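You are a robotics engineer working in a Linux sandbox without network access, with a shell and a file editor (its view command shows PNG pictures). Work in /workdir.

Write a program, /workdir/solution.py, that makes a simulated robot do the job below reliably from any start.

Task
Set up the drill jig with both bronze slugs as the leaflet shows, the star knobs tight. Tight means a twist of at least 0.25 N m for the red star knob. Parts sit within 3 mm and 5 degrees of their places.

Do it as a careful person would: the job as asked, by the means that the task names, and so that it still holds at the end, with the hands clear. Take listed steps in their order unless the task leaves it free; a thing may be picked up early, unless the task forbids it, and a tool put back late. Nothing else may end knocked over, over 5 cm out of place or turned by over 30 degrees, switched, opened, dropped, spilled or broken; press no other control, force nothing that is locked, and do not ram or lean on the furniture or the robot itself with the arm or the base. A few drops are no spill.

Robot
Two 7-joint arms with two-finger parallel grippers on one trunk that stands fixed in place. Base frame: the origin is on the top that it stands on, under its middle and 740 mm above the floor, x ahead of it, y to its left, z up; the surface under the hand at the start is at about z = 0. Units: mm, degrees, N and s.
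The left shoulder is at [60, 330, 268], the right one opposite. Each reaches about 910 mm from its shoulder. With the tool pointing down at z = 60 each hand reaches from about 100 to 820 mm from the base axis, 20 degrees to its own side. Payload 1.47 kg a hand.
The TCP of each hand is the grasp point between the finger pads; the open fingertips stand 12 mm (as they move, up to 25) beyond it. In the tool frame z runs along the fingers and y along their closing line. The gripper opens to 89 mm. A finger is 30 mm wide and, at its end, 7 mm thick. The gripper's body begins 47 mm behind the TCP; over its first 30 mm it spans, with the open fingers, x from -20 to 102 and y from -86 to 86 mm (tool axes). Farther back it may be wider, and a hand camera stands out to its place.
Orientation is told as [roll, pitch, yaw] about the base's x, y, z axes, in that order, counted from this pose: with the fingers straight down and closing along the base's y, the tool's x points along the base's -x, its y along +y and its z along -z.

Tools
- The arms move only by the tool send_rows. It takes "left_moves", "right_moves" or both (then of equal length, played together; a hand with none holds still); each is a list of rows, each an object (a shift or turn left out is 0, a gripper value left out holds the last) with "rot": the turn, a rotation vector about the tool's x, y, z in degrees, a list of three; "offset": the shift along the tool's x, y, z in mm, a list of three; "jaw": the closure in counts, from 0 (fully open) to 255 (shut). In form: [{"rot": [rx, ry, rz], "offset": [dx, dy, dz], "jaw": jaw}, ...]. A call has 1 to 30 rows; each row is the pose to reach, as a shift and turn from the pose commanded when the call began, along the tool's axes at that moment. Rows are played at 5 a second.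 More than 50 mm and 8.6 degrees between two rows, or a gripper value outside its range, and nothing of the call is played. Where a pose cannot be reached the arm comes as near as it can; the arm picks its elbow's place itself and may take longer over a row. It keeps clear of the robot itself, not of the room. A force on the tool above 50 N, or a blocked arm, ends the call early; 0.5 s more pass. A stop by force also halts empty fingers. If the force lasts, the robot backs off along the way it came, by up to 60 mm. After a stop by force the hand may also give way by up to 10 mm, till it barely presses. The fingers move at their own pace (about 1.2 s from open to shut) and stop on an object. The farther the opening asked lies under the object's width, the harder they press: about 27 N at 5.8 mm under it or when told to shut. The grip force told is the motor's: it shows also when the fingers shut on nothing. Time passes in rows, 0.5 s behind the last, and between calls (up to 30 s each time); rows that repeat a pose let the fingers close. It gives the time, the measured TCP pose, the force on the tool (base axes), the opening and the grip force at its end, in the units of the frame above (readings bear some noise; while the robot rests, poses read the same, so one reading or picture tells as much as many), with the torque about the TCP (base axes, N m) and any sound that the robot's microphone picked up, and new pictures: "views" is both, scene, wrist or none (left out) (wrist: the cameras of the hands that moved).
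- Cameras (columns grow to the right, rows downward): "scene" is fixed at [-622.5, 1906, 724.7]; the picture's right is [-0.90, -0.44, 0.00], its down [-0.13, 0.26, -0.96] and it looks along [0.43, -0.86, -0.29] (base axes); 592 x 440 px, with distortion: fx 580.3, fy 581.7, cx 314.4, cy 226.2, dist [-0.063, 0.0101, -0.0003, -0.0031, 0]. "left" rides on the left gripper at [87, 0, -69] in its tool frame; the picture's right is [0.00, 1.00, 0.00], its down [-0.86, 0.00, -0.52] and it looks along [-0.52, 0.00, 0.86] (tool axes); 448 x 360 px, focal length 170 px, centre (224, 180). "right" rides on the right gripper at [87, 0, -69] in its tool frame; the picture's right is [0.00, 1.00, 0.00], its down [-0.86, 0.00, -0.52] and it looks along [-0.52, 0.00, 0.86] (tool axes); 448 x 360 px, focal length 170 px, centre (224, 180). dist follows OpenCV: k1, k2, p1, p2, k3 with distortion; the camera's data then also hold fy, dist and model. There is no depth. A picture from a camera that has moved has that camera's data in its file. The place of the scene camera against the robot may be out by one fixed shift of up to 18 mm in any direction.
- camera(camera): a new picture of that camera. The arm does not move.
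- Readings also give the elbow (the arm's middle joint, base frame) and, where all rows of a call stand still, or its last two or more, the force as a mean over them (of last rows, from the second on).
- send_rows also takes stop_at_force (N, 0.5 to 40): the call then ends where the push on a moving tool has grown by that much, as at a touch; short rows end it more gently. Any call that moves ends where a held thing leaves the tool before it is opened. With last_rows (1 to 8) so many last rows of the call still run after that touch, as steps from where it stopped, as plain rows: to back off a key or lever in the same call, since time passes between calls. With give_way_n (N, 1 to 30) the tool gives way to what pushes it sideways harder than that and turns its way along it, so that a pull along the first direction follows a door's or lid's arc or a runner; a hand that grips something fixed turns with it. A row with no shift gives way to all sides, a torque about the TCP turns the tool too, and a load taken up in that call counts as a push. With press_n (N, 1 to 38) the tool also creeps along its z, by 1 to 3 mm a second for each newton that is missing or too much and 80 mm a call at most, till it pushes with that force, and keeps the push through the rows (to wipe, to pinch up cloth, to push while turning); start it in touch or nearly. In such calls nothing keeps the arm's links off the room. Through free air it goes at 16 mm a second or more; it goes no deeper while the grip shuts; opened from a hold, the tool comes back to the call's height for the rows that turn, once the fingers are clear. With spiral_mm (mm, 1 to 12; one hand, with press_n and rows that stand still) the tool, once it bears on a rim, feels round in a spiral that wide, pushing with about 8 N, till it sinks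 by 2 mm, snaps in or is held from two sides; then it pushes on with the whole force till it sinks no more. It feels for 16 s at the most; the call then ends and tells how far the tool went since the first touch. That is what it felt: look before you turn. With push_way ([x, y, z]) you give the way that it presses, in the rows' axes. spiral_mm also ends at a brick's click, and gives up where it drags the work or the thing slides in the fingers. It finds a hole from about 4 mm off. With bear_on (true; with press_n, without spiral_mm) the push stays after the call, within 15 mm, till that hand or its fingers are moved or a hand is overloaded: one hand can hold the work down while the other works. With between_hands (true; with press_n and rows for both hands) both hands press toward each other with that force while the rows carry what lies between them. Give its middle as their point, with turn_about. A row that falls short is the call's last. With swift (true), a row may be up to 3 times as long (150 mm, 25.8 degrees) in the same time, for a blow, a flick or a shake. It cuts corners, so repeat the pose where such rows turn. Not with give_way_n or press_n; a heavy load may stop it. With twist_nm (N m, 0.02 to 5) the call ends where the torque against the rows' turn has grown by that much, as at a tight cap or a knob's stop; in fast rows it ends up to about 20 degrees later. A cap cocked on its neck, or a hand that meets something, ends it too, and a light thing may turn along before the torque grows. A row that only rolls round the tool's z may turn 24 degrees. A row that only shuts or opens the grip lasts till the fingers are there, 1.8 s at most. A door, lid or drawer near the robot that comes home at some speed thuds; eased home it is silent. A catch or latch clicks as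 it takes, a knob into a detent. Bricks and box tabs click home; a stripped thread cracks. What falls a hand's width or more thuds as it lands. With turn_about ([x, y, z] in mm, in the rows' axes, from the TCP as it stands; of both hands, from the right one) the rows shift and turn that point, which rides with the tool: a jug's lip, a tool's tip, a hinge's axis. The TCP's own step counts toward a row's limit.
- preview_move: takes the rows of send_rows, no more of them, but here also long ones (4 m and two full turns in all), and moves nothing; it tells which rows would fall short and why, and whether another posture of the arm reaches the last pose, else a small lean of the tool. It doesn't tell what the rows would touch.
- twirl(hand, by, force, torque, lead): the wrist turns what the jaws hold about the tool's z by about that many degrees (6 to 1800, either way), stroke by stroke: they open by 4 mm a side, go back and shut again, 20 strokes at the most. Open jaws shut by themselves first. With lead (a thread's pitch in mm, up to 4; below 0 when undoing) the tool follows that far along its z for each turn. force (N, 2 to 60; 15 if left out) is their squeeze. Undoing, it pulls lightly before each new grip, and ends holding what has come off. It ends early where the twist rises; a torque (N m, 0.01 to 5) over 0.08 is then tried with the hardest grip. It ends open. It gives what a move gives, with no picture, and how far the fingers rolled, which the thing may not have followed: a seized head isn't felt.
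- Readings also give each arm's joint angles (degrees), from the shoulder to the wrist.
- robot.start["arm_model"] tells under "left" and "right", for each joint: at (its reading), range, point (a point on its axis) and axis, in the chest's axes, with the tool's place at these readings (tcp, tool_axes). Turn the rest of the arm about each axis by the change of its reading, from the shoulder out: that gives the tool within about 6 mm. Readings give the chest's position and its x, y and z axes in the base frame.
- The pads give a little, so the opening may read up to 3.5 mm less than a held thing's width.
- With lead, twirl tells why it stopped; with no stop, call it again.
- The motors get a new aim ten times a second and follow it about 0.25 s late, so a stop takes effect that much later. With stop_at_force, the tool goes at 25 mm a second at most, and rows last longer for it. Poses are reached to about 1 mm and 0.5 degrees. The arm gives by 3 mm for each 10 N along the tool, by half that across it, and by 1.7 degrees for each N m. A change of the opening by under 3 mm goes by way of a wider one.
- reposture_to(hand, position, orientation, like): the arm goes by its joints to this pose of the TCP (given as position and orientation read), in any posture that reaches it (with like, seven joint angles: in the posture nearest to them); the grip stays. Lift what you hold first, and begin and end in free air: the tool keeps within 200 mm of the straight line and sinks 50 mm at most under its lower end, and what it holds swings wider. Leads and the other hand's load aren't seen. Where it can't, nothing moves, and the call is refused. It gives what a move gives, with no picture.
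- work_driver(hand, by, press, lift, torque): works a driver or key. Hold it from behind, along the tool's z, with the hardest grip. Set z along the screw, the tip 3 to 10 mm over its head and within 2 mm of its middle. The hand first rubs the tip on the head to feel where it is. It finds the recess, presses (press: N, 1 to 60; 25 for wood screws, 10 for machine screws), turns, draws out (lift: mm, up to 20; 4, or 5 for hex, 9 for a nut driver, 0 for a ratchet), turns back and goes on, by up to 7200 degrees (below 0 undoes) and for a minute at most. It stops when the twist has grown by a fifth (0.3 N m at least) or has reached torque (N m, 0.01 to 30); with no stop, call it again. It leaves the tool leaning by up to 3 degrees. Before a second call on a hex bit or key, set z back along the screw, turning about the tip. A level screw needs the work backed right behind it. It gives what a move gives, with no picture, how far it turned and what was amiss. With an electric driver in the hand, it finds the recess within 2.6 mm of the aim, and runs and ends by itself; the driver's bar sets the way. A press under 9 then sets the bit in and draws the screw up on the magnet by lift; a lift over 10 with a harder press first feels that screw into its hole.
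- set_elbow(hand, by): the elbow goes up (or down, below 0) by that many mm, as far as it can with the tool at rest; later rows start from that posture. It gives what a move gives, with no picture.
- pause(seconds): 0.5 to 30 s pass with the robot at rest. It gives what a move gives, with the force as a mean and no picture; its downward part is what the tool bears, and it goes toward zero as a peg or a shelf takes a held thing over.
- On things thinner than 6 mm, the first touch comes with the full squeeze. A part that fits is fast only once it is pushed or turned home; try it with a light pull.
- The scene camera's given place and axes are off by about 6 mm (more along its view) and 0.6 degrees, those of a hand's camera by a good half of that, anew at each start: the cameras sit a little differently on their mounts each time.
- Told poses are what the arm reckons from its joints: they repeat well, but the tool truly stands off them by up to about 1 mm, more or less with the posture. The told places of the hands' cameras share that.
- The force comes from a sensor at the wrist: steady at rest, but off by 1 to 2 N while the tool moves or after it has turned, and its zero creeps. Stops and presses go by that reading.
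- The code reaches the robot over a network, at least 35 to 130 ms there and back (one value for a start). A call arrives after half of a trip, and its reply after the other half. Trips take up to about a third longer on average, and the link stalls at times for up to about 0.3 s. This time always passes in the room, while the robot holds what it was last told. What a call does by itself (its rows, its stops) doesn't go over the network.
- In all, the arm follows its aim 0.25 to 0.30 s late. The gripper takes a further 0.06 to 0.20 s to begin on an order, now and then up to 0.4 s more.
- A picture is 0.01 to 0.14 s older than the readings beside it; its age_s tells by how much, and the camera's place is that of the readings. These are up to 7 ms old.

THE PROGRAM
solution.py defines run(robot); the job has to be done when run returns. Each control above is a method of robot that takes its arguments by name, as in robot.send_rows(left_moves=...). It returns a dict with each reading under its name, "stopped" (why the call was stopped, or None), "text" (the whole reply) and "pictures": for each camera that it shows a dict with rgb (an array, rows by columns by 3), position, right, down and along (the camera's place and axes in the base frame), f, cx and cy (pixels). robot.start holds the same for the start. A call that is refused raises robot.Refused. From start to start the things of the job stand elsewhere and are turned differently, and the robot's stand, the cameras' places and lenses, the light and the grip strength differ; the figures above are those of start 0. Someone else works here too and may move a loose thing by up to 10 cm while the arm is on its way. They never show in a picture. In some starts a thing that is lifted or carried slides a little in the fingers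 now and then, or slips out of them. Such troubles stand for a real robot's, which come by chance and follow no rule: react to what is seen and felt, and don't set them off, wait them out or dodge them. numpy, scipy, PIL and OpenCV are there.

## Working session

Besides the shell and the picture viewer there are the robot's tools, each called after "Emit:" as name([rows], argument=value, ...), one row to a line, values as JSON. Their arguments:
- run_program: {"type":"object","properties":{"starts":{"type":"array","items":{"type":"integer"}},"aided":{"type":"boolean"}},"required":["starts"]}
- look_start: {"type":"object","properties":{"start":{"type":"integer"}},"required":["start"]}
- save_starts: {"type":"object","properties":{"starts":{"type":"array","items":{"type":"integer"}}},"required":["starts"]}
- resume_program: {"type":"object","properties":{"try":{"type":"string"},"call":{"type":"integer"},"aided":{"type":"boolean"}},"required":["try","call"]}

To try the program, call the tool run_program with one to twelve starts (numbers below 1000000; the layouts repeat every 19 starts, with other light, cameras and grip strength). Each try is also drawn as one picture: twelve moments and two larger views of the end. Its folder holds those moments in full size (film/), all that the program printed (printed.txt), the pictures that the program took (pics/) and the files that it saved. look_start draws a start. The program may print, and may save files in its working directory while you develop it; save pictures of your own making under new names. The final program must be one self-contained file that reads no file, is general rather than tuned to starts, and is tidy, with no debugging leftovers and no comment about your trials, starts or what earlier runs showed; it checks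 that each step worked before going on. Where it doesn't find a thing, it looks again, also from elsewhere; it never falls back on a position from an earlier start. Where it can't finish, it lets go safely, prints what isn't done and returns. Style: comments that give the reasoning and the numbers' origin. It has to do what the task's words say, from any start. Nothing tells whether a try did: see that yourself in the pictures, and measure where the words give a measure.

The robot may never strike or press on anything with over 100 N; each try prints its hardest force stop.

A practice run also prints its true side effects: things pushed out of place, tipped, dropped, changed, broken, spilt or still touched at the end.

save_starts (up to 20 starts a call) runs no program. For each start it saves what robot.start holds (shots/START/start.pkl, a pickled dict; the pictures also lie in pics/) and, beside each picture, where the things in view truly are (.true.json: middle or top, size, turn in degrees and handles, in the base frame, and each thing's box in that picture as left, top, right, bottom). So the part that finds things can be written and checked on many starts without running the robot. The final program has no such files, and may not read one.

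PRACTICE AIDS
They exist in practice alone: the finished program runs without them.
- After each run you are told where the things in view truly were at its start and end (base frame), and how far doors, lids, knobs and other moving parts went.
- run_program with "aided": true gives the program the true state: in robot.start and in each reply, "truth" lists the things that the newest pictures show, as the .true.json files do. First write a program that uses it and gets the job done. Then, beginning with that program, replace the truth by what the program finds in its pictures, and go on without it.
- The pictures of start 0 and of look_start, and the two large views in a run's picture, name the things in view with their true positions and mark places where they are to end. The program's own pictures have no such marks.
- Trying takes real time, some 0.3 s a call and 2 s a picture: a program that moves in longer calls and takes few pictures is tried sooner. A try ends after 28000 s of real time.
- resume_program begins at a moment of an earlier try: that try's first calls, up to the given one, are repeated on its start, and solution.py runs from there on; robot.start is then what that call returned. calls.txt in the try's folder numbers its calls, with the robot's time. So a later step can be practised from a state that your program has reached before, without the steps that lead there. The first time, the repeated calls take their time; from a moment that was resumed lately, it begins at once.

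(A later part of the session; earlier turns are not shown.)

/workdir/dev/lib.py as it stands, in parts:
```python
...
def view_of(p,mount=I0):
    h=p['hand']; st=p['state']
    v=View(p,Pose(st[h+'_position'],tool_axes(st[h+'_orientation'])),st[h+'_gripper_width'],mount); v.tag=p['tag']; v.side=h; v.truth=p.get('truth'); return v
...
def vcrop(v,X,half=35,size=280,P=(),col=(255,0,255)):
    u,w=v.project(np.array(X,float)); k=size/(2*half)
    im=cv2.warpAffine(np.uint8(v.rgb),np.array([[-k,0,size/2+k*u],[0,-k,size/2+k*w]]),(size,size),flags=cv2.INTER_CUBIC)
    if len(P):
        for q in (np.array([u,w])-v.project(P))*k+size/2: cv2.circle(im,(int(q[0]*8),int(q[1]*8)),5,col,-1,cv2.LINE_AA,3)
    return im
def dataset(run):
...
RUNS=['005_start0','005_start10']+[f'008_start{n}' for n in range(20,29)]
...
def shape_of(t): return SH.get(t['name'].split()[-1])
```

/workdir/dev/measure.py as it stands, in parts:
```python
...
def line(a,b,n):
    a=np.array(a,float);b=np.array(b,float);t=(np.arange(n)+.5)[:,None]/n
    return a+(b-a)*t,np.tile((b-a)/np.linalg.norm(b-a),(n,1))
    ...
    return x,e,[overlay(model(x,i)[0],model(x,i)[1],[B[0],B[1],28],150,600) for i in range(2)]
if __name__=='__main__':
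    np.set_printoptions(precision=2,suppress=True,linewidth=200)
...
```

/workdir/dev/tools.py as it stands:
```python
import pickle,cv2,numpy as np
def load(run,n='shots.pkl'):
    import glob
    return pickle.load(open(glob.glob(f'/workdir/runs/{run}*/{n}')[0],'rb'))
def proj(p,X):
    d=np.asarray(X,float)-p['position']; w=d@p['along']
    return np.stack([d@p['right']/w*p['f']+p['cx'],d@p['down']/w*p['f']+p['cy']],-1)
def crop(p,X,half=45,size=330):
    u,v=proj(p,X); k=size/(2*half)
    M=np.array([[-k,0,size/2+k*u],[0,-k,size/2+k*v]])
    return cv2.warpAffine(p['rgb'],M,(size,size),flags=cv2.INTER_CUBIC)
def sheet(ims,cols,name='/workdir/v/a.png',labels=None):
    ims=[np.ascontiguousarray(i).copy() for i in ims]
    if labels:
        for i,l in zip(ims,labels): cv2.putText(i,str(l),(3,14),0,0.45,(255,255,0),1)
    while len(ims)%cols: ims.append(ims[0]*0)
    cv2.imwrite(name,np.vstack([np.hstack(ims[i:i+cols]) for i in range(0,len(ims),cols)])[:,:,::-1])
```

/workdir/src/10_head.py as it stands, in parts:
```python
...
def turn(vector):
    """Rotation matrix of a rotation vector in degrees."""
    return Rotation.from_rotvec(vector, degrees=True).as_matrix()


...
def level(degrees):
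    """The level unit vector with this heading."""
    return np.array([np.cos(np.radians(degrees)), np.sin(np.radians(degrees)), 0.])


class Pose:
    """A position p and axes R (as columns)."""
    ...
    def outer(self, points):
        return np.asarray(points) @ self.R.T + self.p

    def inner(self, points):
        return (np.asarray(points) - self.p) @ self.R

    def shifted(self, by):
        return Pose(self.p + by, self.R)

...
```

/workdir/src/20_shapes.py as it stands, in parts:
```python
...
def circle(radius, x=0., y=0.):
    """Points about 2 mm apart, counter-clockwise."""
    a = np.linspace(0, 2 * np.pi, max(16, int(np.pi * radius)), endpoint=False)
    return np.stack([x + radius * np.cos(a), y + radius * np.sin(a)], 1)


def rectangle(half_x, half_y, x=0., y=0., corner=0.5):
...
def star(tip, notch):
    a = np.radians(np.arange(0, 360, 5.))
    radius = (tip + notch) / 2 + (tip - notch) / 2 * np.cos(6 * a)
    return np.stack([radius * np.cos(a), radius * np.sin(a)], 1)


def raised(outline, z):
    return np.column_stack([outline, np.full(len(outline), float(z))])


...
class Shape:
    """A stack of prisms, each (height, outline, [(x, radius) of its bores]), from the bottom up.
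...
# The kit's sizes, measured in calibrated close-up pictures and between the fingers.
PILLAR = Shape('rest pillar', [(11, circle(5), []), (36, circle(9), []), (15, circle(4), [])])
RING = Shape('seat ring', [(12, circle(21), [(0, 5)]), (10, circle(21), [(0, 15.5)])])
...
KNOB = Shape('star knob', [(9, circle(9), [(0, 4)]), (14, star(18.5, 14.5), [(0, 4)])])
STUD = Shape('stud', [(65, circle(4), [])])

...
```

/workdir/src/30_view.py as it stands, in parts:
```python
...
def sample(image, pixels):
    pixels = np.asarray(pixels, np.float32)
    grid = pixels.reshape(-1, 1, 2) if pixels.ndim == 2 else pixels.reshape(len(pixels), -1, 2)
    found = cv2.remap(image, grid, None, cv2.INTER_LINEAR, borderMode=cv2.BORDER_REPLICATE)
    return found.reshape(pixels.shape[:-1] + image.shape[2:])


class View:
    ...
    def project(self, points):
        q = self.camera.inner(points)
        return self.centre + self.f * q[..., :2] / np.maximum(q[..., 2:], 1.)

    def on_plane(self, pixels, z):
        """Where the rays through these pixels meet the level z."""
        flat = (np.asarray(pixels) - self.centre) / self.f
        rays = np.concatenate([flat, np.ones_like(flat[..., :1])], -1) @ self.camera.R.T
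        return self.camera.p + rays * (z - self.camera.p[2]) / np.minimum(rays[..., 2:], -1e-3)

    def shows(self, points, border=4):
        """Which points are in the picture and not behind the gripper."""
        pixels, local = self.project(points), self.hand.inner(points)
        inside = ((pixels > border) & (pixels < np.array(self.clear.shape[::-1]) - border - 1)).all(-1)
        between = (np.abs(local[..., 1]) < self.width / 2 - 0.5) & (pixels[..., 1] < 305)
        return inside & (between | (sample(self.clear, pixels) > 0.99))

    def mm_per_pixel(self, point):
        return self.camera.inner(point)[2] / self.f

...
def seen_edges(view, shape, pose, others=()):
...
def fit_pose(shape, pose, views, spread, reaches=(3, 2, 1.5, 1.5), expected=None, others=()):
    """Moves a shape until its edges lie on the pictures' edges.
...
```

View /workdir/start0/pics/000_scene.png

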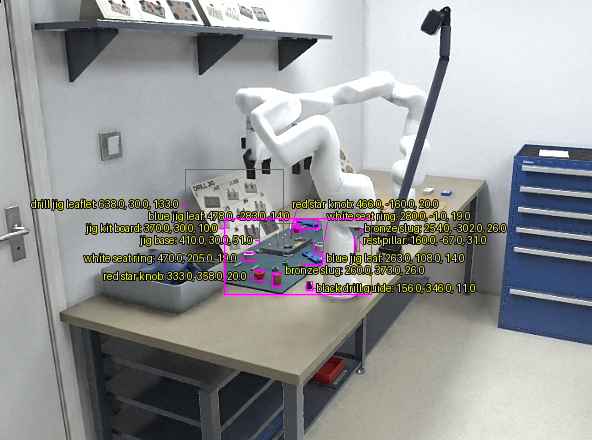

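```bash
cd /workdir; sed -i "s/^RUNS=.*/RUNS=['005_start0','005_start10']+[f'008_start{n}' for n in range(20,29)]+[f'009_start{n}' for n in (30,31,32,33,35,36,37)]/" dev/lib.py
cat > dev/mkcache.py <<'E'
exec(open('/workdir/dev/lib.py').read())
out={}
for r in RUNS:
    V,cal,B,things=dataset(r)
    out[r]={h:(cal[h][0].p,cal[h][0].R,cal[h][1].p,cal[h][1].R,cal[h][2]) for h in SIDES}
    print(r,B,[(np.round(cal[h][0].p-[B[0],B[1],0],1),np.round(cal[h][1].p,1),round(cal[h][2],2)) for h in SIDES],len(things))
pickle.dump(out,open('/workdir/dev/cal.pkl','wb'))
E
time python3 dev/mkcache.py; python3 - <<'E'
exec(open('/workdir/dev/lib.py').read())
V,cal,B,things=dataset('009_start31')
print(things[0]); print([t for t in things if 'pillar' in t['name']])
sheet([np.uint8(v.rgb)[:305] for v in V if v.tag=='survey'][:12],3)
E
```

```text
005_start0 [410.0, 30.0, 51.0] [(array([-0.3, -0.3,  0. ]), array([-1.2, -4. , -4.4]), np.float64(0.76)), (array([-0.2,  1.9,  0. ]), array([ 1.8, -0.6, -3.4]), np.float64(0.79))] 25
005_start10 [410.0, 30.0, 51.0] [(array([0.9, 0.6, 0. ]), array([-1. ,  0.5,  3.2]), np.float64(0.81)), (array([-1.2, -0.9,  0. ]), array([ 0.5, -0. ,  0.5]), np.float64(0.75))] 23
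008_start20 [410.0, 30.0, 51.0] [(array([-0.4,  0.1, -0. ]), array([ 0.3,  2.8, -2.2]), np.float64(0.75)), (array([-2. ,  1.3,  0. ]), array([-0.6,  2.9,  3.4]), np.float64(0.7))] 21
008_start21 [410.0, -20.0, 51.0] [(array([0.3, 1.4, 0. ]), array([5.4, 0.6, 0.8]), np.float64(0.61)), (array([-1.8, -3. , -0. ]), array([-0.6,  0.6, -3.2]), np.float64(0.75))] 21
008_start22 [410.0, -70.0, 51.0] [(array([ 0.5, -1.6,  0. ]), array([-0.9, -1. ,  2.9]), np.float64(0.72)), (array([-1.8,  1.7, -0. ]), array([ 0.3, -1.1, -4.9]), np.float64(0.69))] 20
008_start23 [360.0, -20.0, 51.0] [(array([-1.2, -0.8,  0. ]), array([ 0.3, -2.1,  4.3]), np.float64(0.78)), (array([ 1.3,  1.3, -0. ]), array([-1. ,  2.4, -5.5]), np.float64(0.65))] 22
008_start24 [410.0, 30.0, 51.0] [(array([ 1.2, -0.9,  0. ]), array([0.6, 1.6, 1.8]), np.float64(0.73)), (array([-1.3,  1.3, -0. ]), array([-0.9, -1.2, -4.4]), np.float64(0.73))] 22
008_start25 [410.0, 30.0, 51.0] [(array([ 1.3, -0.2,  0. ]), array([-1.1,  1.1,  0.8]), np.float64(0.77)), (array([-0.9, -0.5, -0. ]), array([ 2. ,  1. , -5.9]), np.float64(0.78))] 22
008_start26 [410.0, 30.0, 51.0] [(array([ 1.4, -0.2,  0. ]), array([3. , 2.3, 5. ]), np.float64(0.61)), (array([-2. ,  1.1, -0. ]), array([-0.9,  3.4, -1. ]), np.float64(0.74))] 22
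008_start27 [360.0, -70.0, 51.0] [(array([1. , 0.7, 0. ]), array([-3.2,  1.2,  5. ]), np.float64(0.71)), (array([-1.2, -1.2, -0. ]), array([-3.4,  2.4, -2.9]), np.float64(0.78))] 20
008_start28 [410.0, 30.0, 51.0] [(array([1.7, 0.5, 0. ]), array([0.1, 1. , 1.6]), np.float64(0.74)), (array([-2.3,  0.9, -0. ]), array([ 4.1,  0.9, -4.6]), np.float64(0.65))] 22
009_start30 [410.0, -70.0, 51.0] [(array([-1.4, -0.5, -0. ]), array([ 2.5,  1.3, -0.4]), np.float64(0.59)), (array([ 0.7,  1.4, -0. ]), array([4.8, 4.7, 1.8]), np.float64(0.74))] 23
009_start31 [360.0, 80.0, 51.0] [(array([-0.7,  0.9,  0. ]), array([4.6, 1.7, 6.6]), np.float64(0.77)), (array([ 0.9, -1.2, -0. ]), array([ 1.7, -2.4, -3.9]), np.float64(0.72))] 23
009_start32 [410.0, 30.0, 51.0] [(array([-1.2, -0.5,  0. ]), array([-1.9, -3.5,  4.3]), np.float64(0.77)), (array([2.4, 1.7, 0. ]), array([-4.4, -1.9,  5.7]), np.float64(0.77))] 21
009_start33 [410.0, -20.0, 51.0] [(array([-0.7,  1.8,  0. ]), array([0.8, 1.6, 4.3]), np.float64(0.67)), (array([-0.4, -2.2, -0. ]), array([ 4.9, -1.8, -1.6]), np.float64(0.8))] 20
009_start35 [410.0, -70.0, 51.0] [(array([ 1.4,  0.1, -0. ]), array([ 0.1,  3.4, -5. ]), np.float64(0.62)), (array([-1.4,  0.1, -0. ]), array([ 3.6, -1.6, -2. ]), np.float64(0.73))] 21
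009_start36 [410.0, 30.0, 51.0] [(array([-1. , -0.3, -0. ]), array([-0. ,  1.7, -1.5]), np.float64(0.8)), (array([ 2.6, -0. , -0. ]), array([-0.2,  3.4,  1.8]), np.float64(0.76))] 22
009_start37 [410.0, 30.0, 51.0] [(array([ 1.9, -0.6, -0. ]), array([1.5, 2.2, 0. ]), np.float64(0.73)), (array([-2.6,  2.4,  0. ]), array([ 1.7, -0. ,  4.1]), np.float64(0.78))] 23
{'name': 'white seat ring', 'centre': [146.0, 238.0, 16.0], 'size': [42.0, 42.0, 22.0], 'yaw': 119.0, 'tilt': 15, 'foot_top_z': [-2.0, 34.0]}
[{'name': 'rest pillar', 'centre': [235.0, -7.0, 39.0], 'size': [18.0, 18.0, 62.0], 'yaw': 35.0, 'tilt': 0, 'foot_top_z': [8.0, 70.0]}, {'name': 'rest pillar', 'centre': [511.0, -170.0, 9.0], 'size': [18.0, 18.0, 62.0], 'yaw': -89.0, 'tilt': 90, 'foot_top_z': [-4.0, 21.0]}]
real	0m4.493s
user	0m3.519s
sys	0m0.802s
```

View /workdir/v/a.png

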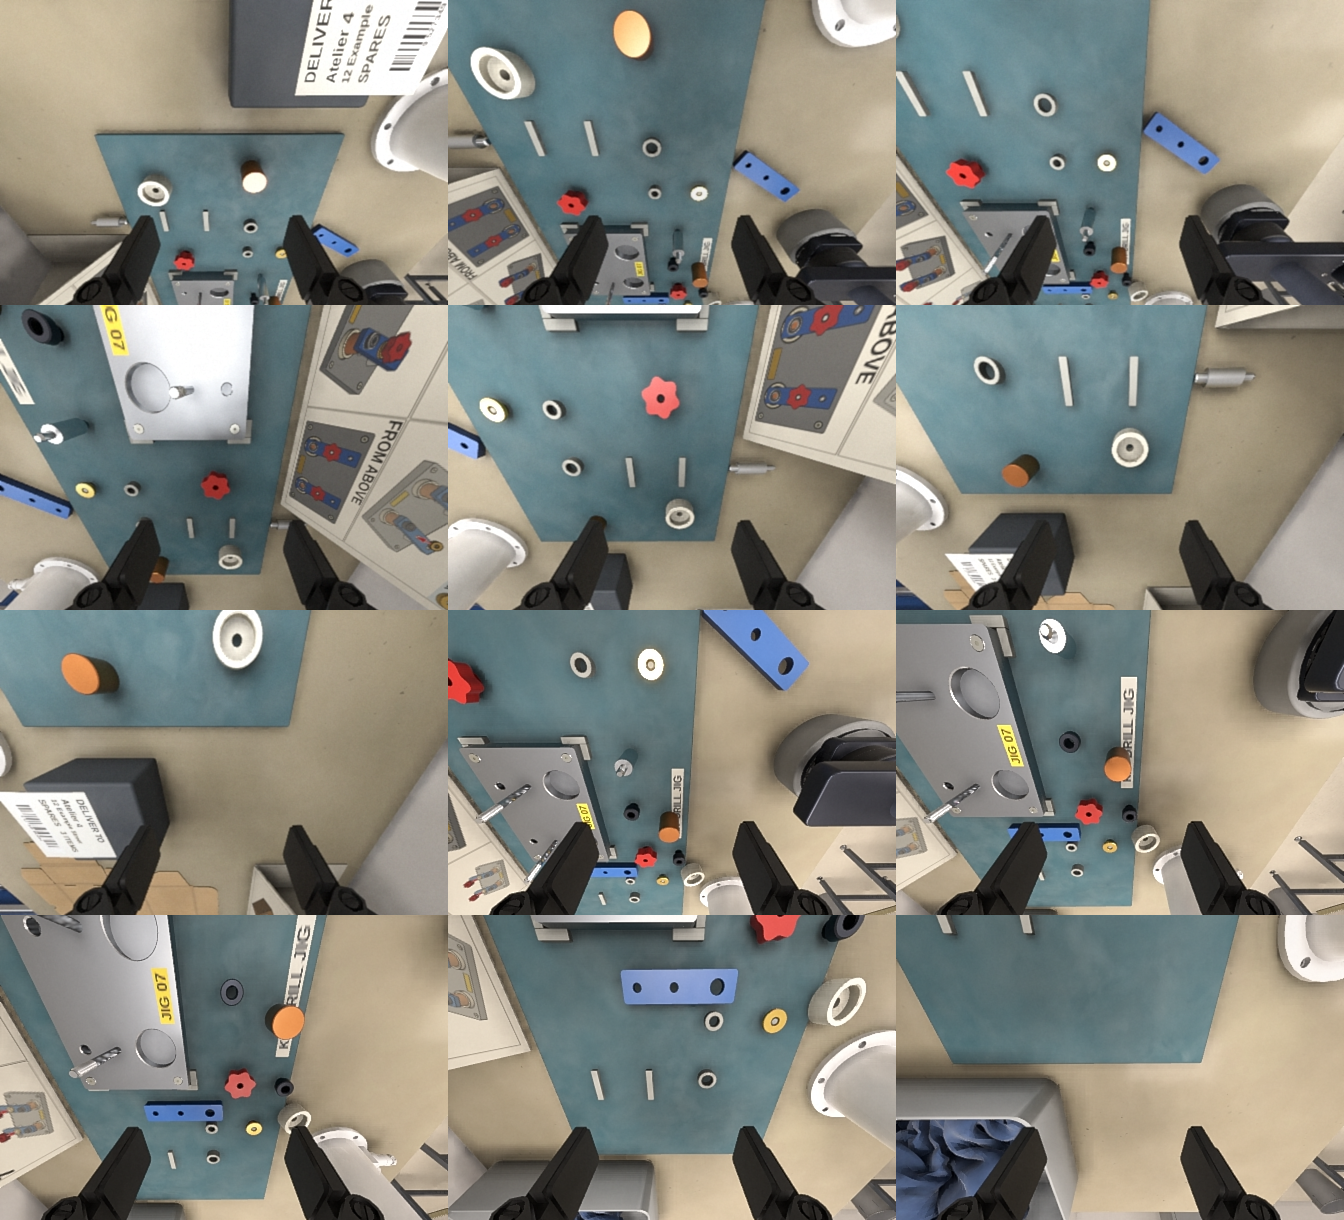

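```bash
cd /workdir; cat >> dev/lib.py <<'E'
def true_pose(t,az=None):
    sh=shape_of(t); R=turn((t['yaw']+(90 if sh is LEAF else 0))*UP)
    if t['tilt']>1 and az is not None: R=turn(t['tilt']*level(az+90))@R
    return Pose(t['centre'],R)
def closes(run):
    V,cal,B,things=dataset(run); out=[]
    for t in things:
        vs=[v for v in V if isinstance(v.tag,tuple) and v.tag[1]['name']==t['name'] and np.linalg.norm(np.subtract(v.tag[1]['centre'],t['centre']))<5]
        if vs: out.append((t,vs,cal[vs[0].side][0].p-[B[0],B[1],0]))
    return out
E
python3 - <<'E'
exec(open('/workdir/dev/lib.py').read())
ims=[];lab=[]
for r in RUNS:
    for t,vs,d in closes(r):
        if t['tilt']>30:
            for v in vs: ims.append(vcrop(v,t['centre'],half=34,size=300)); lab.append(f"{r[4:]} {t['name']} {t['tilt']}")
print(len(ims)); sheet(ims,4,labels=lab)
E
```

```text
14
```

View /workdir/v/a.png

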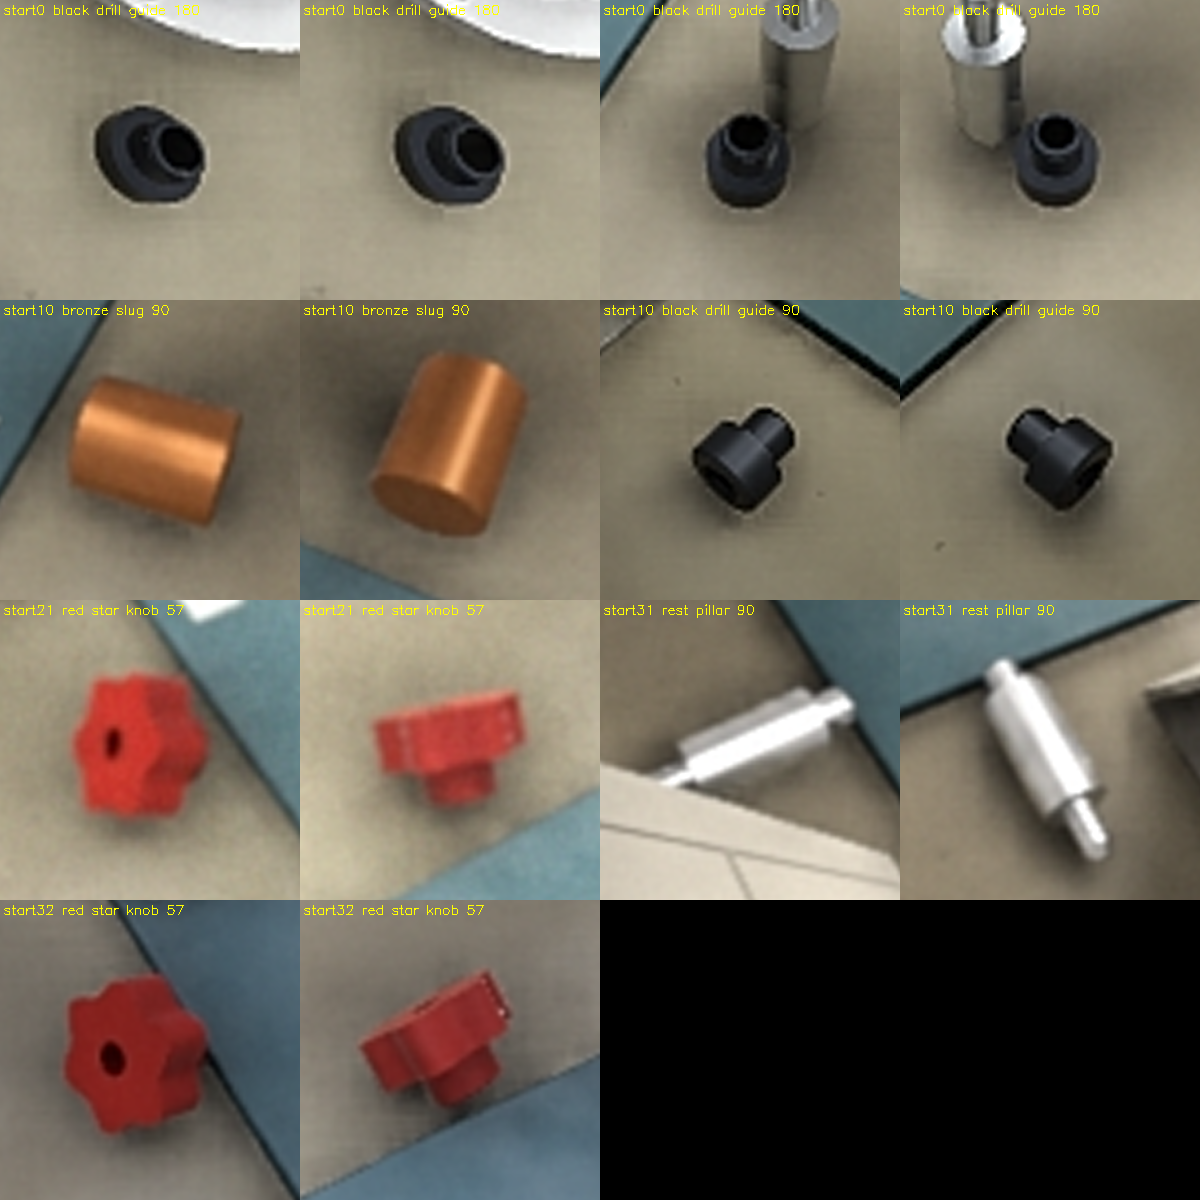

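```bash
cd /workdir; cat > dev/dims.py <<'E'
exec(open('/workdir/dev/lib.py').read())
D={}
for r in RUNS:
    for t,vs,d in closes(r):
        D.setdefault(t['name'].split()[-1],[]).append((t,vs,d))
build={
 'pillar':(lambda f,rf,b,rb,rp:Shape('p',[(f,circle(rf),[]),(b-f,circle(rb),[]),(62-b,circle(rp),[])]),[11,5,47,9,4]),
 'ring':(lambda a,r,rb,rc:Shape('r',[(a,circle(r),[(0,rb)]),(22-a,circle(r),[(0,rc)])]),[12,21,5,15.5]),
 'slug':(lambda r,h:Shape('s',[(h,circle(r),[])]),[15,36]),
 'leaf':(lambda hx,hy,c,x1,r1,x2,r2,x3,r3:Shape('l',[(12,rectangle(hx,hy,corner=c),[(x1,r1),(x2,r2),(x3,r3)])]),[55,14,3,-39,7.4,3,4.6,39,4.6]),
 'guide':(lambda a,rs,rh,rb:Shape('g',[(a,circle(rs),[(0,rb)]),(22-a,circle(rh),[(0,rb)])]),[10,7,11,5]),
 'washer':(lambda r,rb:Shape('w',[(5,circle(r),[(0,rb)])]),[12,4.5]),
 'knob':(lambda a,rh,t,n,rb:Shape('k',[(a,circle(rh),[(0,rb)]),(23-a,star(t,n),[(0,rb)])]),[9,9,18.5,14.5,4])}
def initial(k,t,vs,d,sh):
    best=None
    azs=[None] if t['tilt']<2 else [0] if t['tilt']>170 else range(0,360,20)
    for az in azs:
        for spin in ((0,20,40) if k=='knob' else (0,180) if k=='leaf' else (0,)):
            p=true_pose(t,az).shifted(d)@Pose([0,0,0],turn(spin*UP))
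            f=fit_pose(sh,p,vs,[4,4,1,5,5,20] if az is not None else [4,4,.7,.5,.5,20],(4,3,2,1.5,1.5))
            if best is None or f[1]>best[1]: best=f
    return best
for k in sys.argv[1:]:
    b,x=build[k]; x=np.array(x,float); sh=b(*x)
    inst=[(t,vs,d) for t,vs,d in D[k]]
    inst=[i for i in inst if i[0]['tilt']>30]*3+[i for i in inst if i[0]['tilt']<2][:18]
    P=[initial(k,*i,sh)[0] for i in inst]
    def obj(x,upd=False):
        sh=b(*x); S=[]
        for j,(t,vs,d) in enumerate(inst):
            p,s=fit_pose(sh,P[j],vs,[2,2,.5,.5,.5,5],(1.5,1.5)); S.append(s)
            if upd: P[j]=p
        return np.mean(S)
    for step in (0.6,0.4,0.25):
        for i in range(len(x)):
            c=[x+np.eye(len(x))[i]*step*m for m in (-2,-1,0,1,2)]; o=[obj(y) for y in c]; x=c[int(np.argmax(o))]
        print(k,x,round(obj(x,True),3),flush=True)
    E=np.array([p.p-i[0]['centre']-i[2] for p,i in zip(P,inst)]); print('  err mean',E.mean(0),'sd',E.std(0))
    sh=b(*x); sel=[j for j,i in enumerate(inst)][-4:]
    ims=[vcrop(v,P[j].p,half=max(22,sh.reach*1.3),size=300,P=seen_edges(v,sh,P[j])[0]) for j in [0]+sel[:1] for v in inst[j][1]]
    sheet(ims,4,f'/workdir/v/d_{k}.png')
E
(OMP_NUM_THREADS=1 python3 dev/dims.py pillar ring slug washer > v/d1.txt &  OMP_NUM_THREADS=1 python3 dev/dims.py guide knob leaf > v/d2.txt; wait); cat v/d1.txt v/d2.txt; python3 -c "
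import cv2,numpy as np
cv2.imwrite('/workdir/v/a.png',np.vstack([cv2.resize(cv2.imread(f'/workdir/v/d_{k}.png'),(1000,250)) for k in 'pillar ring slug guide knob leaf washer'.split()]))"
```

```text
pillar [10.4  3.8 47.   9.   2.8] 0.594
pillar [10.4  3.  47.   9.   3.2] 0.606
pillar [10.9   2.5  46.75  9.    2.95] 0.612
  err mean [-0.07  0.01 -0.02] sd [0.35 0.27 0.39]
ring [12.  21.   4.4 15.5] 0.81
ring [12.  21.   4.4 15.5] 0.81
ring [12.25 21.    4.4  15.5 ] 0.81
  err mean [-0.13  0.04 -0.33] sd [0.3  0.34 0.36]
slug [14.4 36. ] 0.805
slug [14.8 35.2] 0.824
slug [14.55 35.2 ] 0.829
  err mean [ 0.07 -0.1  -0.14] sd [0.4  0.32 0.36]
washer [12.   4.5] 0.812
washer [12.   4.5] 0.814
washer [12.   4.5] 0.815
  err mean [-0.06  0.   -0.83] sd [0.27 0.19 0.27]
guide [11.2  6.4 10.4  5. ] 0.78
guide [10.4  6.4 10.4  5. ] 0.792
guide [10.4   6.4  10.65  5.  ] 0.798
  err mean [ 0.11 -0.1   0.19] sd [0.29 0.34 0.26]
knob [ 9.6  8.4 19.1 15.1  4. ] 0.822
knob [10.4  8.4 18.7 15.5  3.6] 0.857
knob [10.4   8.4  18.7  15.5   3.85] 0.859
  err mean [ 0.12 -0.08 -0.28] sd [0.3  0.3  0.48]
leaf [ 55.   14.    4.2 -37.8   6.8   4.2   4.   40.2   4. ] 0.837
leaf [ 55.   14.    4.2 -37.    6.8   5.    3.6  41.    3.6] 0.863
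leaf [ 55.    14.     4.2  -36.75   6.8    5.     3.85  40.75   3.85] 0.865
  err mean [0.11 0.05 0.31] sd [0.35 0.37 0.3 ]
```

View /workdir/v/a.png

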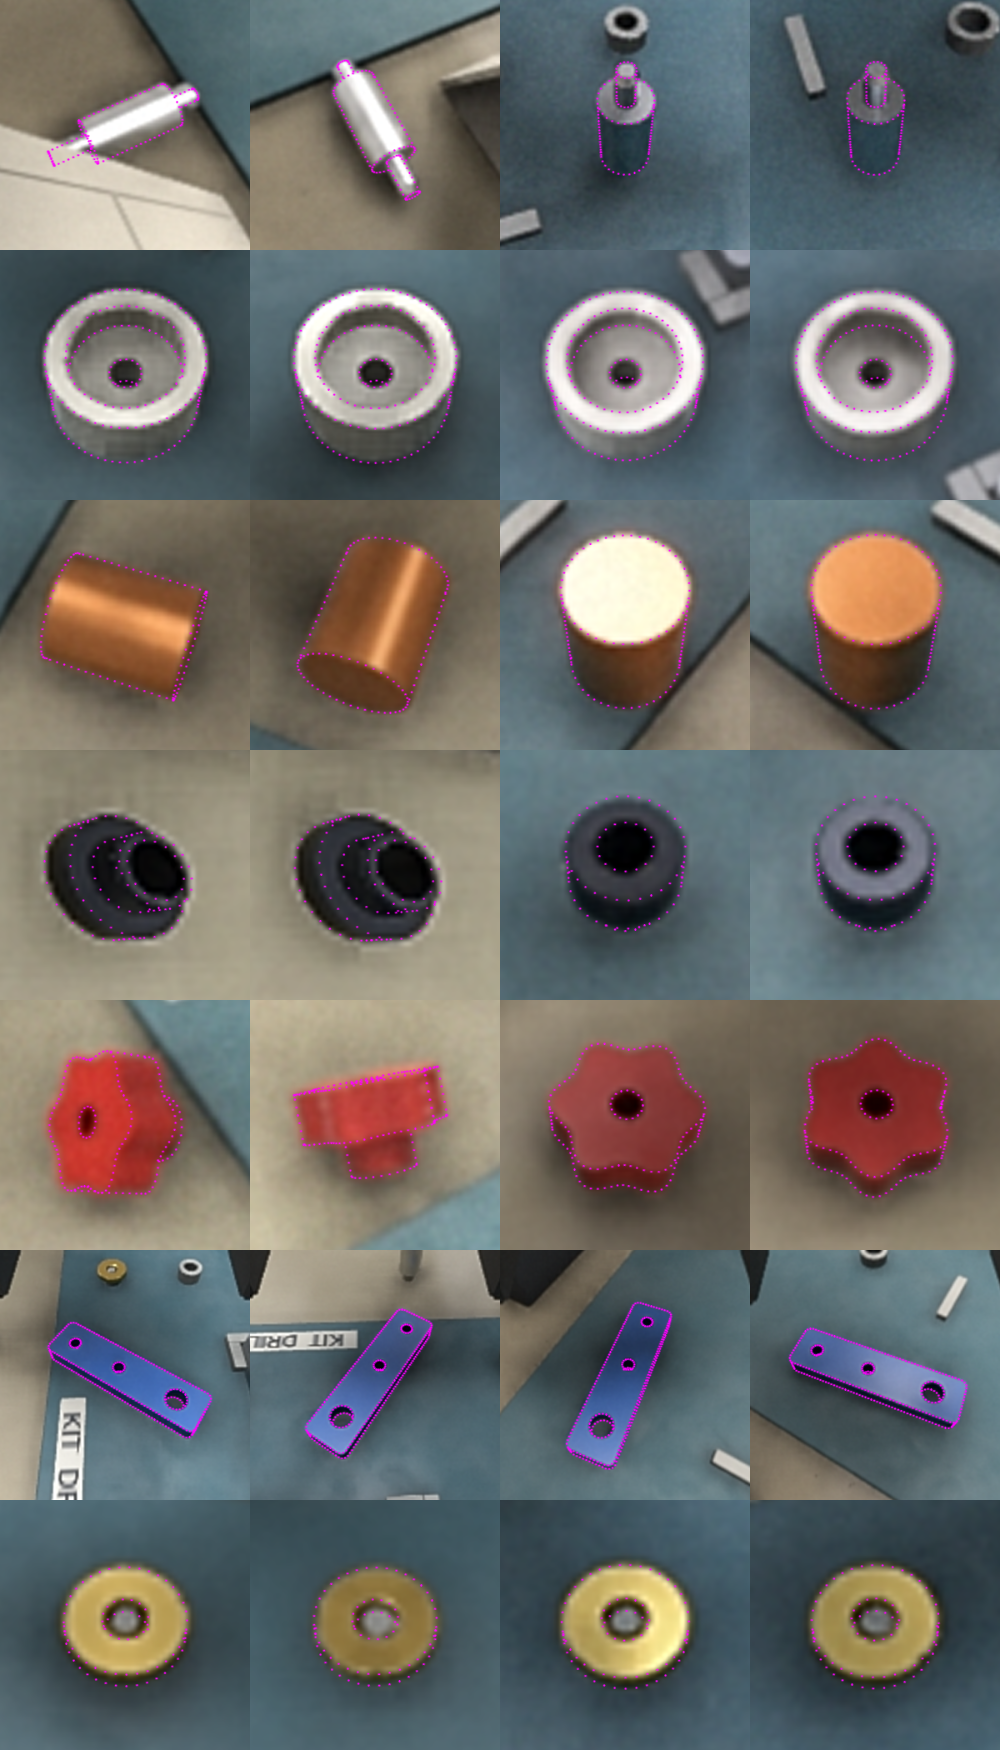

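```bash
cd /workdir; python3 - <<'E'
import re
s=open('src/20_shapes.py').read()
a=s.index("PILLAR = Shape"); b=s.index("STUD = Shape")
s=s[:a]+'''PILLAR = Shape('rest pillar', [(11, circle(4.6), []), (36, circle(9), []), (15, circle(3.7), [])])
RING = Shape('seat ring', [(12, circle(21), [(0, 4.5)]), (10, circle(21), [(0, 15.5)])])
SLUG = Shape('slug', [(36, circle(14.7), [])])
LEAF = Shape('jig leaf', [(12, rectangle(55, 14, corner=4), [(-37, 6.9), (5, 3.9), (41, 3.9)])])
GUIDE = Shape('drill guide', [(10.4, circle(6.6), [(0, 5)]), (11.6, circle(10.7), [(0, 5)])])
WASHER = Shape('washer', [(5, circle(12), [(0, 4.7)])])
KNOB = Shape('star knob', [(10.4, circle(8.5), [(0, 3.8)]), (12.6, star(18.6, 15.5), [(0, 3.8)])])
'''+s[b:]
open('src/20_shapes.py','w').write(s)
E
cat > dev/mktruth.py <<'E'
exec(open('/workdir/dev/lib.py').read())
out={}
for r in RUNS:
    V,cal,B,things=dataset(r); L=[]
    for t in things:
        sh=shape_of(t)
        if sh is None: continue
        per={}
        for h in SIDES:
            d=cal[h][0].p-[B[0],B[1],0]
            vs=[v for v in V if v.side==h and v.shows(np.array([t['centre']]),15)[0] and v.mm_per_pixel(t['centre'])<2.2]
            vs=sorted(vs,key=lambda v:v.mm_per_pixel(t['centre']))[:4]
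            if not vs: continue
            best=None
            for az in ([None] if t['tilt']<2 else [0] if t['tilt']>170 else range(0,360,20)):
                for spin in ((0,20,40) if sh is KNOB else (0,180) if sh is LEAF else (0,)):
                    p=true_pose(t,az).shifted(d)@Pose([0,0,0],turn(spin*UP))
                    f=fit_pose(sh,p,vs,[2,2,1,5,5,20] if az is not None else [2,2,.7,.5,.5,20],(3,2,1.5))
                    if best is None or f[1]>best[1]: best=f
            per[h]=(best[0].p,best[0].R,best[1],min(v.mm_per_pixel(t['centre']) for v in vs))
        L.append((t,per))
    out[r]=L
    print(r,len(L),[(t['name'].split()[-1],t['tilt'],round(max([p[2] for p in per.values()]+[0]),2)) for t,per in L if max([p[2] for p in per.values()]+[0])<0.6],flush=True)
pickle.dump(out,open('/workdir/dev/truth.pkl','wb'))
E
time OMP_NUM_THREADS=1 python3 dev/mktruth.py
```

```text
005_start0 14 []
005_start10 14 []
008_start20 14 []
008_start21 14 [('pillar', 0, np.float64(0.55))]
008_start22 14 [('pillar', 0, np.float64(0.57)), ('pillar', 0, np.float64(0.49))]
008_start23 14 []
008_start24 14 [('pillar', 0, np.float64(0.55))]
008_start25 14 []
008_start26 14 [('pillar', 0, np.float64(0.56)), ('pillar', 0, np.float64(0.55))]
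008_start27 14 []
008_start28 14 [('pillar', 0, np.float64(0.52)), ('pillar', 0, np.float64(0.5))]
009_start30 14 [('pillar', 0, np.float64(0.57))]
009_start31 14 [('pillar', 90, np.float64(0.56))]
009_start32 14 []
009_start33 14 []
009_start35 14 []
009_start36 14 []
009_start37 14 []
real	0m29.865s
user	0m28.613s
sys	0m0.537s
```

```bash
cd /workdir; cat >> dev/lib.py <<'E'
_cal=None
def cached(run):
    """views (calibrated), jigs per side, B, [(truth, {side: Pose})]"""
    global _cal,_truth
    if _cal is None: _cal=pickle.load(open('/workdir/dev/cal.pkl','rb')); _truth=pickle.load(open('/workdir/dev/truth.pkl','rb'))
    c=_cal[run]; jigs={h:Pose(c[h][0],c[h][1]) for h in SIDES}
    V=[view_of(p,Pose(c[p['hand']][2],c[p['hand']][3])) for p in load(run)]
    return V,jigs,[(t,{h:Pose(p[0],p[1]) for h,p in per.items()}) for t,per in _truth[run]]
E
cat > dev/colstats.py <<'E'
exec(open('/workdir/dev/lib.py').read())
rng=np.random.default_rng(0)
data={}
def feats(rgb):
    l=np.log(cv2.GaussianBlur(rgb,(0,0),0.7)+8); return np.stack([l[...,0]-l[...,1],l[...,2]-l[...,1],l.mean(-1)],-1)
refs=[]
for r in RUNS:
    V,jigs,T=cached(r)
    for v in V:
        if v.tag=='cal': continue
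        F=feats(v.rgb); jig=jigs[v.side]
        yy,xx=np.mgrid[:360,:448]; px=np.stack([xx,yy],-1)
        P=jig.inner(v.on_plane(px,8)); near=np.linalg.norm(v.on_plane(px,8)-v.camera.p,axis=-1)<420
        board=(abs(P[...,0]+40)<150)&(abs(P[...,1])<390)&~((abs(P[...,0])<110)&(abs(P[...,1])<150))&near&(v.clear>0)
        table=(P[...,0]<-210)&(P[...,0]>-340)&(abs(P[...,1])<400)&near&(v.clear>0)
        if board.sum()<500: continue
        ref=np.median(F[board],0); 
        if table.sum()>2000: refs.append((r,v.side,*ref,*(np.median(F[table],0)-ref)))
        G=F-ref; used=np.zeros((360,448),np.uint8)
        for t,per in T:
            if v.side not in per: continue
            sh=shape_of(t); p=per[v.side]; m=np.zeros((360,448),np.uint8)
            if v.camera.inner(p.p)[2]<40: continue
            for lo,hi,o,b in sh.layers: cv2.fillConvexPoly(m,cv2.convexHull(np.int32(v.project(p.outer(np.vstack([raised(o,lo),raised(o,hi)]))).round())),1)
            used|=cv2.dilate(m,np.ones((7,7)))
            if not v.shows(p.p[None],15)[0] or v.mm_per_pixel(p.p)>2: continue
            m=cv2.erode(m,np.ones((3,3)))>0; x=G[m&(v.clear>0)]
            if len(x): data.setdefault(t['name'].split()[-1],[]).append(x[rng.integers(0,len(x),60)])
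        for k,m in(('board',board),('table',table)):
            x=G[m&(used==0)]
            if len(x)>500: data.setdefault(k,[]).append(x[rng.integers(0,len(x),100)])
data={k:np.vstack(v) for k,v in data.items()}; pickle.dump(data,open('v/col.pkl','wb'))
for k,x in data.items(): print(k,len(x),*[np.percentile(x[:,i],[5,25,50,75,95]) for i in range(3)])
R=np.array([x[2:] for x in refs]); print('ref',np.percentile(R,[2,16,50,84,98],axis=0))
for r in RUNS[:8]:
    for h in SIDES:
        x=np.array([x[2:] for x in refs if x[:2]==(r,h)]); print(r,h,x.mean(0),x.std(0))
cols=dict(board=(0,160,160),table=(200,190,150),pillar=(255,0,255),ring=(255,255,255),slug=(255,128,0),leaf=(60,90,255),guide=(0,255,0),washer=(255,255,0),knob=(255,0,0))
ims=[]
for a,b,ra,rb in((0,1,(-.5,1.9),(-1.2,1)),(0,2,(-.5,1.9),(-2.5,1.5)),(1,2,(-1.2,1),(-2.5,1.5))):
    im=np.zeros((600,600,3),np.uint8)
    for k,c in cols.items():
        x=data[k][rng.integers(0,len(data[k]),2500)]
        u=np.clip((x[:,a]-ra[0])/(ra[1]-ra[0])*600,0,599).astype(int); w=np.clip(599-(x[:,b]-rb[0])/(rb[1]-rb[0])*600,0,599).astype(int); im[w,u]=c
    ims.append(im)
sheet(ims,3)
E
python3 dev/colstats.py
```

```text
slug 33120 [0.21 0.38 0.54 0.64 0.71] [-0.64 -0.54 -0.47 -0.36 -0.13] [-1.1  -0.84 -0.39  0.04  0.55]
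leaf 26640 [-0.33 -0.2  -0.13 -0.04  0.07] [0.17 0.29 0.35 0.4  0.46] [-1.18 -0.27  0.07  0.18  0.36]
washer 41220 [0.19 0.24 0.31 0.36 0.39] [-0.63 -0.54 -0.45 -0.3  -0.09] [-0.54  0.03  0.24  0.46  0.72]
board 74200 [-0.05 -0.02 -0.    0.02  0.08] [-0.03 -0.01  0.    0.01  0.01] [-0.24 -0.06  0.    0.05  0.16]
table 69100 [0.25 0.27 0.28 0.29 0.3 ] [-0.22 -0.2  -0.19 -0.19 -0.11] [0.07 0.27 0.36 0.43 0.52]
ring 30780 [0.17 0.21 0.23 0.25 0.27] [-0.18 -0.13 -0.12 -0.1  -0.06] [-0.42 -0.09  0.28  0.57  0.74]
knob 31260 [0.66 0.91 1.09 1.23 1.4 ] [-0.23 -0.14 -0.1  -0.08 -0.03] [-1.17 -0.69 -0.18  0.01  0.25]
pillar 32640 [-0.12  0.01  0.19  0.23  0.29] [-0.2  -0.09 -0.05  0.    0.03] [-0.58 -0.34 -0.09  0.17  0.63]
guide 30780 [-0.1   0.1   0.18  0.22  0.28] [-0.16 -0.01  0.03  0.06  0.13] [-2.03 -1.41 -0.93 -0.54 -0.16]
ref [[-0.27  0.01  4.57  0.26 -0.21  0.16]
 [-0.24  0.03  4.72  0.27 -0.2   0.26]
 [-0.22  0.07  4.84  0.28 -0.19  0.34]
 [-0.2   0.1   4.94  0.3  -0.19  0.43]
 [-0.16  0.13  5.04  0.31 -0.18  0.51]]
005_start0 left [-0.23  0.08  4.81  0.28 -0.19  0.38] [0.01 0.   0.09 0.01 0.   0.1 ]
005_start0 right [-0.24  0.06  4.81  0.29 -0.2   0.3 ] [0.01 0.   0.11 0.01 0.   0.08]
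005_start10 left [-0.23  0.02  4.68  0.28 -0.2   0.37] [0.01 0.   0.07 0.01 0.01 0.05]
005_start10 right [-0.22  0.05  4.7   0.29 -0.2   0.34] [0.01 0.   0.11 0.01 0.01 0.05]
008_start20 left [-0.19  0.03  4.83  0.28 -0.2   0.35] [0.01 0.   0.08 0.01 0.   0.08]
008_start20 right [-0.16  0.05  4.79  0.29 -0.2   0.22] [0.01 0.   0.1  0.01 0.01 0.09]
008_start21 left [-0.23  0.03  5.    0.28 -0.19  0.36] [0.01 0.   0.06 0.01 0.   0.06]
008_start21 right [-0.22  0.02  4.93  0.28 -0.18  0.31] [0.01 0.   0.1  0.01 0.01 0.05]
008_start22 left [-0.2   0.07  4.96  0.28 -0.19  0.35] [0.01 0.   0.07 0.01 0.   0.06]
008_start22 right [-0.23  0.09  4.85  0.29 -0.19  0.29] [0.01 0.   0.1  0.01 0.   0.06]
008_start23 left [-0.16  0.07  4.92  0.27 -0.18  0.38] [0.01 0.   0.05 0.01 0.02 0.05]
008_start23 right [-0.21  0.09  4.83  0.28 -0.18  0.3 ] [0.01 0.   0.07 0.01 0.02 0.09]
008_start24 left [-0.24  0.08  4.86  0.29 -0.2   0.37] [0.01 0.   0.1  0.01 0.   0.1 ]
008_start24 right [-0.25  0.01  4.7   0.29 -0.2   0.29] [0.01 0.   0.08 0.01 0.01 0.1 ]
008_start25 left [-0.27  0.11  4.84  0.29 -0.2   0.38] [0.01 0.   0.05 0.01 0.   0.05]
008_start25 right [-0.23  0.09  4.86  0.29 -0.2   0.33] [0.01 0.   0.09 0.01 0.01 0.09]
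```

View /workdir/v/a.png

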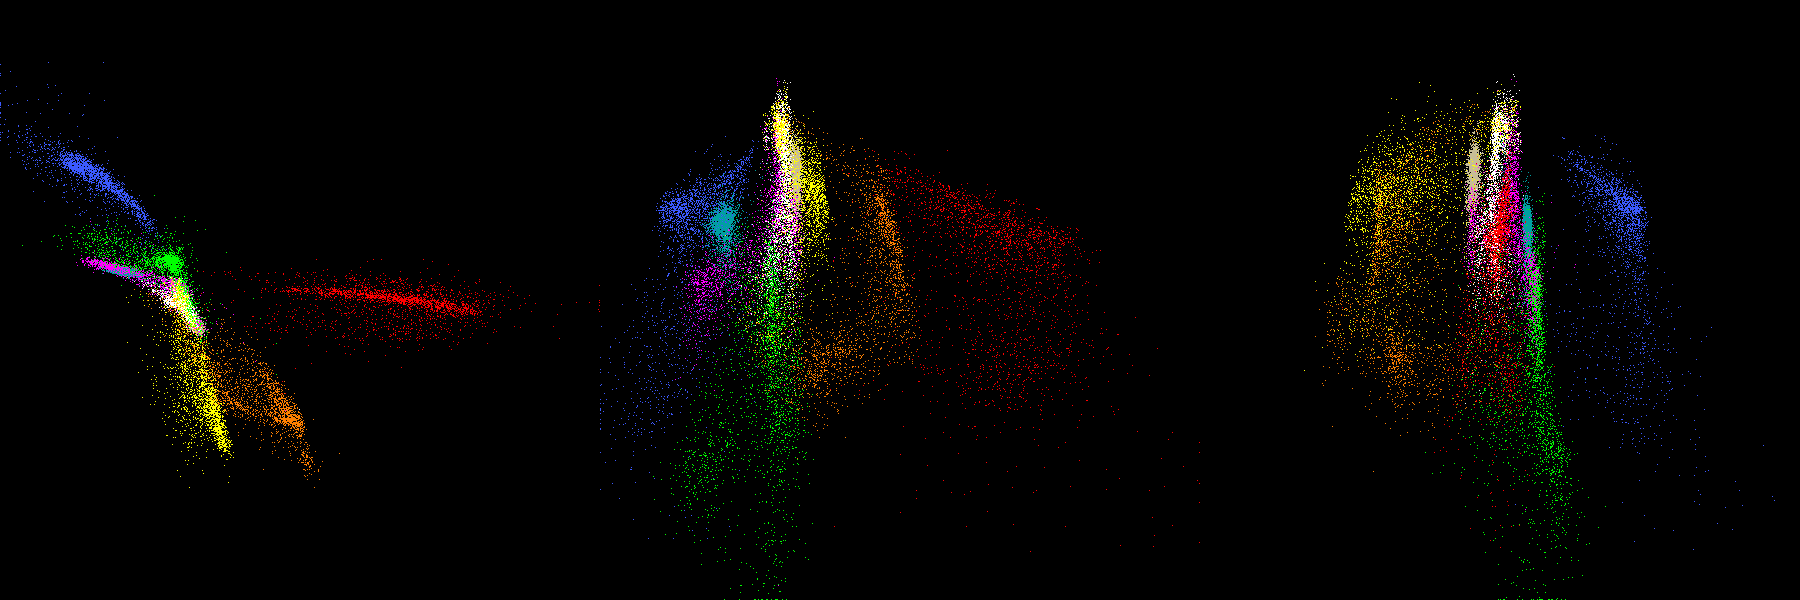

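```bash
cd /workdir; cat > dev/ortho.py <<'E'
exec(open('/workdir/dev/lib.py').read())
def ortho(run,z,x0,x1,y0,y1,res,lim=2.2):
    V,jigs,T=cached(run); xs=np.arange(x1,x0,-res); ys=np.arange(y1,y0,-res)
    G=np.stack([*np.meshgrid(xs,ys,indexing='ij'),np.full((len(xs),len(ys)),float(z))],-1); acc=0; W=0
    for v in V:
        P=jigs[v.side].outer(G); d=np.linalg.norm(P-v.camera.p,axis=-1)
        w=v.shows(P)*(v.camera.inner(P)[...,2]>30)*((v.camera.p[2]-z)/d)**12*(200/d)**4
        acc=acc+sample(v.rgb,v.project(P))*w[...,None]; W=W+w
    im=np.uint8(acc/(W[...,None]+1e-12)).copy()
    for x in range(-500,500,50):
        if x0<x<x1: cv2.putText(im,str(x),(0,int((x1-x)/res)+4),0,.4,(255,255,0),1); cv2.line(im,(34,int((x1-x)/res)),(44,int((x1-x)/res)),(255,255,0))
    for y in range(-700,700,50):
        if y0<y<y1: cv2.putText(im,str(y),(int((y1-y)/res)-12,12),0,.35,(255,255,0),1); cv2.line(im,(int((y1-y)/res),14),(int((y1-y)/res),24),(255,255,0))
    return im
if __name__=='__main__':
    sheet([ortho('009_start33',14,-420,260,-640,640,0.8)],1)
E
python3 dev/ortho.py; python3 - <<'E'
exec(open('/workdir/dev/lib.py').read())
V,cal,B,things=dataset('005_start0')
for t in things:
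    if shape_of(t) is None: print({k:(np.subtract(v,[B[0],B[1],0]) if k=='centre' else v) for k,v in t.items() if k in('name','centre','size','yaw','foot_top_z','tilt')})
T=pickle.load(open('dev/truth.pkl','rb'))
for r,L in T.items():
    for t,per in L:
        if 1<t['tilt']<50 or ('leaf' in t['name'] and t['centre'][2] not in(6,14)):
            p=min(per.values(),key=lambda p:p[3]); print(r,t['name'],t['centre'],t['tilt'],np.degrees(np.arcsin(p[1][2,:2])),round(p[2],2))
E
```

```text
{'name': 'jig base', 'centre': array([ 0.,  0., 51.]), 'size': [200.0, 130.0, 85.0], 'yaw': -90.0, 'tilt': 0, 'foot_top_z': [8.0, 93.0]}
{'name': 'jig kit board', 'centre': array([-40.,   0.,  10.]), 'size': [800.0, 320.0, 20.0], 'yaw': -90.0, 'tilt': 0, 'foot_top_z': [0.0, 20.0]}
{'name': 'drill jig leaflet', 'centre': array([228.,   0., 133.]), 'size': [420.0, 193.0, 265.0], 'yaw': -90.0, 'tilt': 0, 'foot_top_z': [0.0, 265.0]}
{'name': 'blue t-shirt', 'centre': array([139., 537.,  50.])}
{'name': 'address label', 'centre': array([-146., -500.,   75.]), 'size': [100.0, 92.0, 0.0], 'yaw': -90.0, 'tilt': 0, 'foot_top_z': [74.0, 76.0]}
{'name': 'label feeder', 'centre': array([-109., -500.,   38.]), 'size': [120.0, 118.0, 75.0], 'yaw': -90.0, 'tilt': 0, 'foot_top_z': [0.0, 75.0]}
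{'name': 'brown mailer left outer wall', 'centre': array([-275., -705.,    2.])}
{'name': 'brown mailer left lid wing', 'centre': array([ -90., -725.,    2.])}
{'name': 'brown mailer left inner wall', 'centre': array([-275., -636.,    2.])}
{'name': 'brown mailer left wall top', 'centre': array([-275., -670.,    2.])}
{'name': 'laundry tub', 'centre': array([145., 540.,  45.]), 'size': [310.0, 240.0, 90.0], 'yaw': 180.0, 'tilt': 0, 'foot_top_z': [0.0, 90.0]}
005_start10 blue jig leaf [449.0, 344.0, 18.0] 4 [-4.13  0.28] 0.9
008_start20 white seat ring [190.0, -143.0, 15.0] 12 [-5.26 -9.69] 0.76
008_start22 blue jig leaf [469.0, 259.0, 18.0] 4 [-3.66  1.46] 0.78
008_start23 blue jig leaf [408.0, 310.0, 17.0] 15 [  0.08 -14.14] 0.9
008_start24 blue jig leaf [541.0, 287.0, 13.0] 7 [ 6.34 -2.07] 0.89
008_start25 blue jig leaf [476.0, 274.0, 20.0] 7 [ 5.29 -4.15] 0.8
008_start25 blue jig leaf [502.0, -239.0, 17.0] 7 [-6.03 -1.69] 0.85
008_start26 blue jig leaf [391.0, 225.0, 18.0] 4 [ 3.42 14.14] 0.69
008_start27 blue jig leaf [416.0, 233.0, 18.0] 16 [ -0.13 -15.26] 0.8
008_start28 blue jig leaf [203.0, 317.0, 12.0] 23 [ 0.1  21.81] 0.76
009_start31 white seat ring [146.0, 238.0, 16.0] 15 [ -4.25 -13.65] 0.76
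009_start32 blue jig leaf [511.0, 320.0, 16.0] 7 [ 3.78 -4.81] 0.85
009_start33 blue jig leaf [388.0, -333.0, 18.0] 17 [-0.15 17.05] 0.92
009_start36 blue jig leaf [391.0, -228.0, 21.0] 0 [0.18 0.17] 0.9
```

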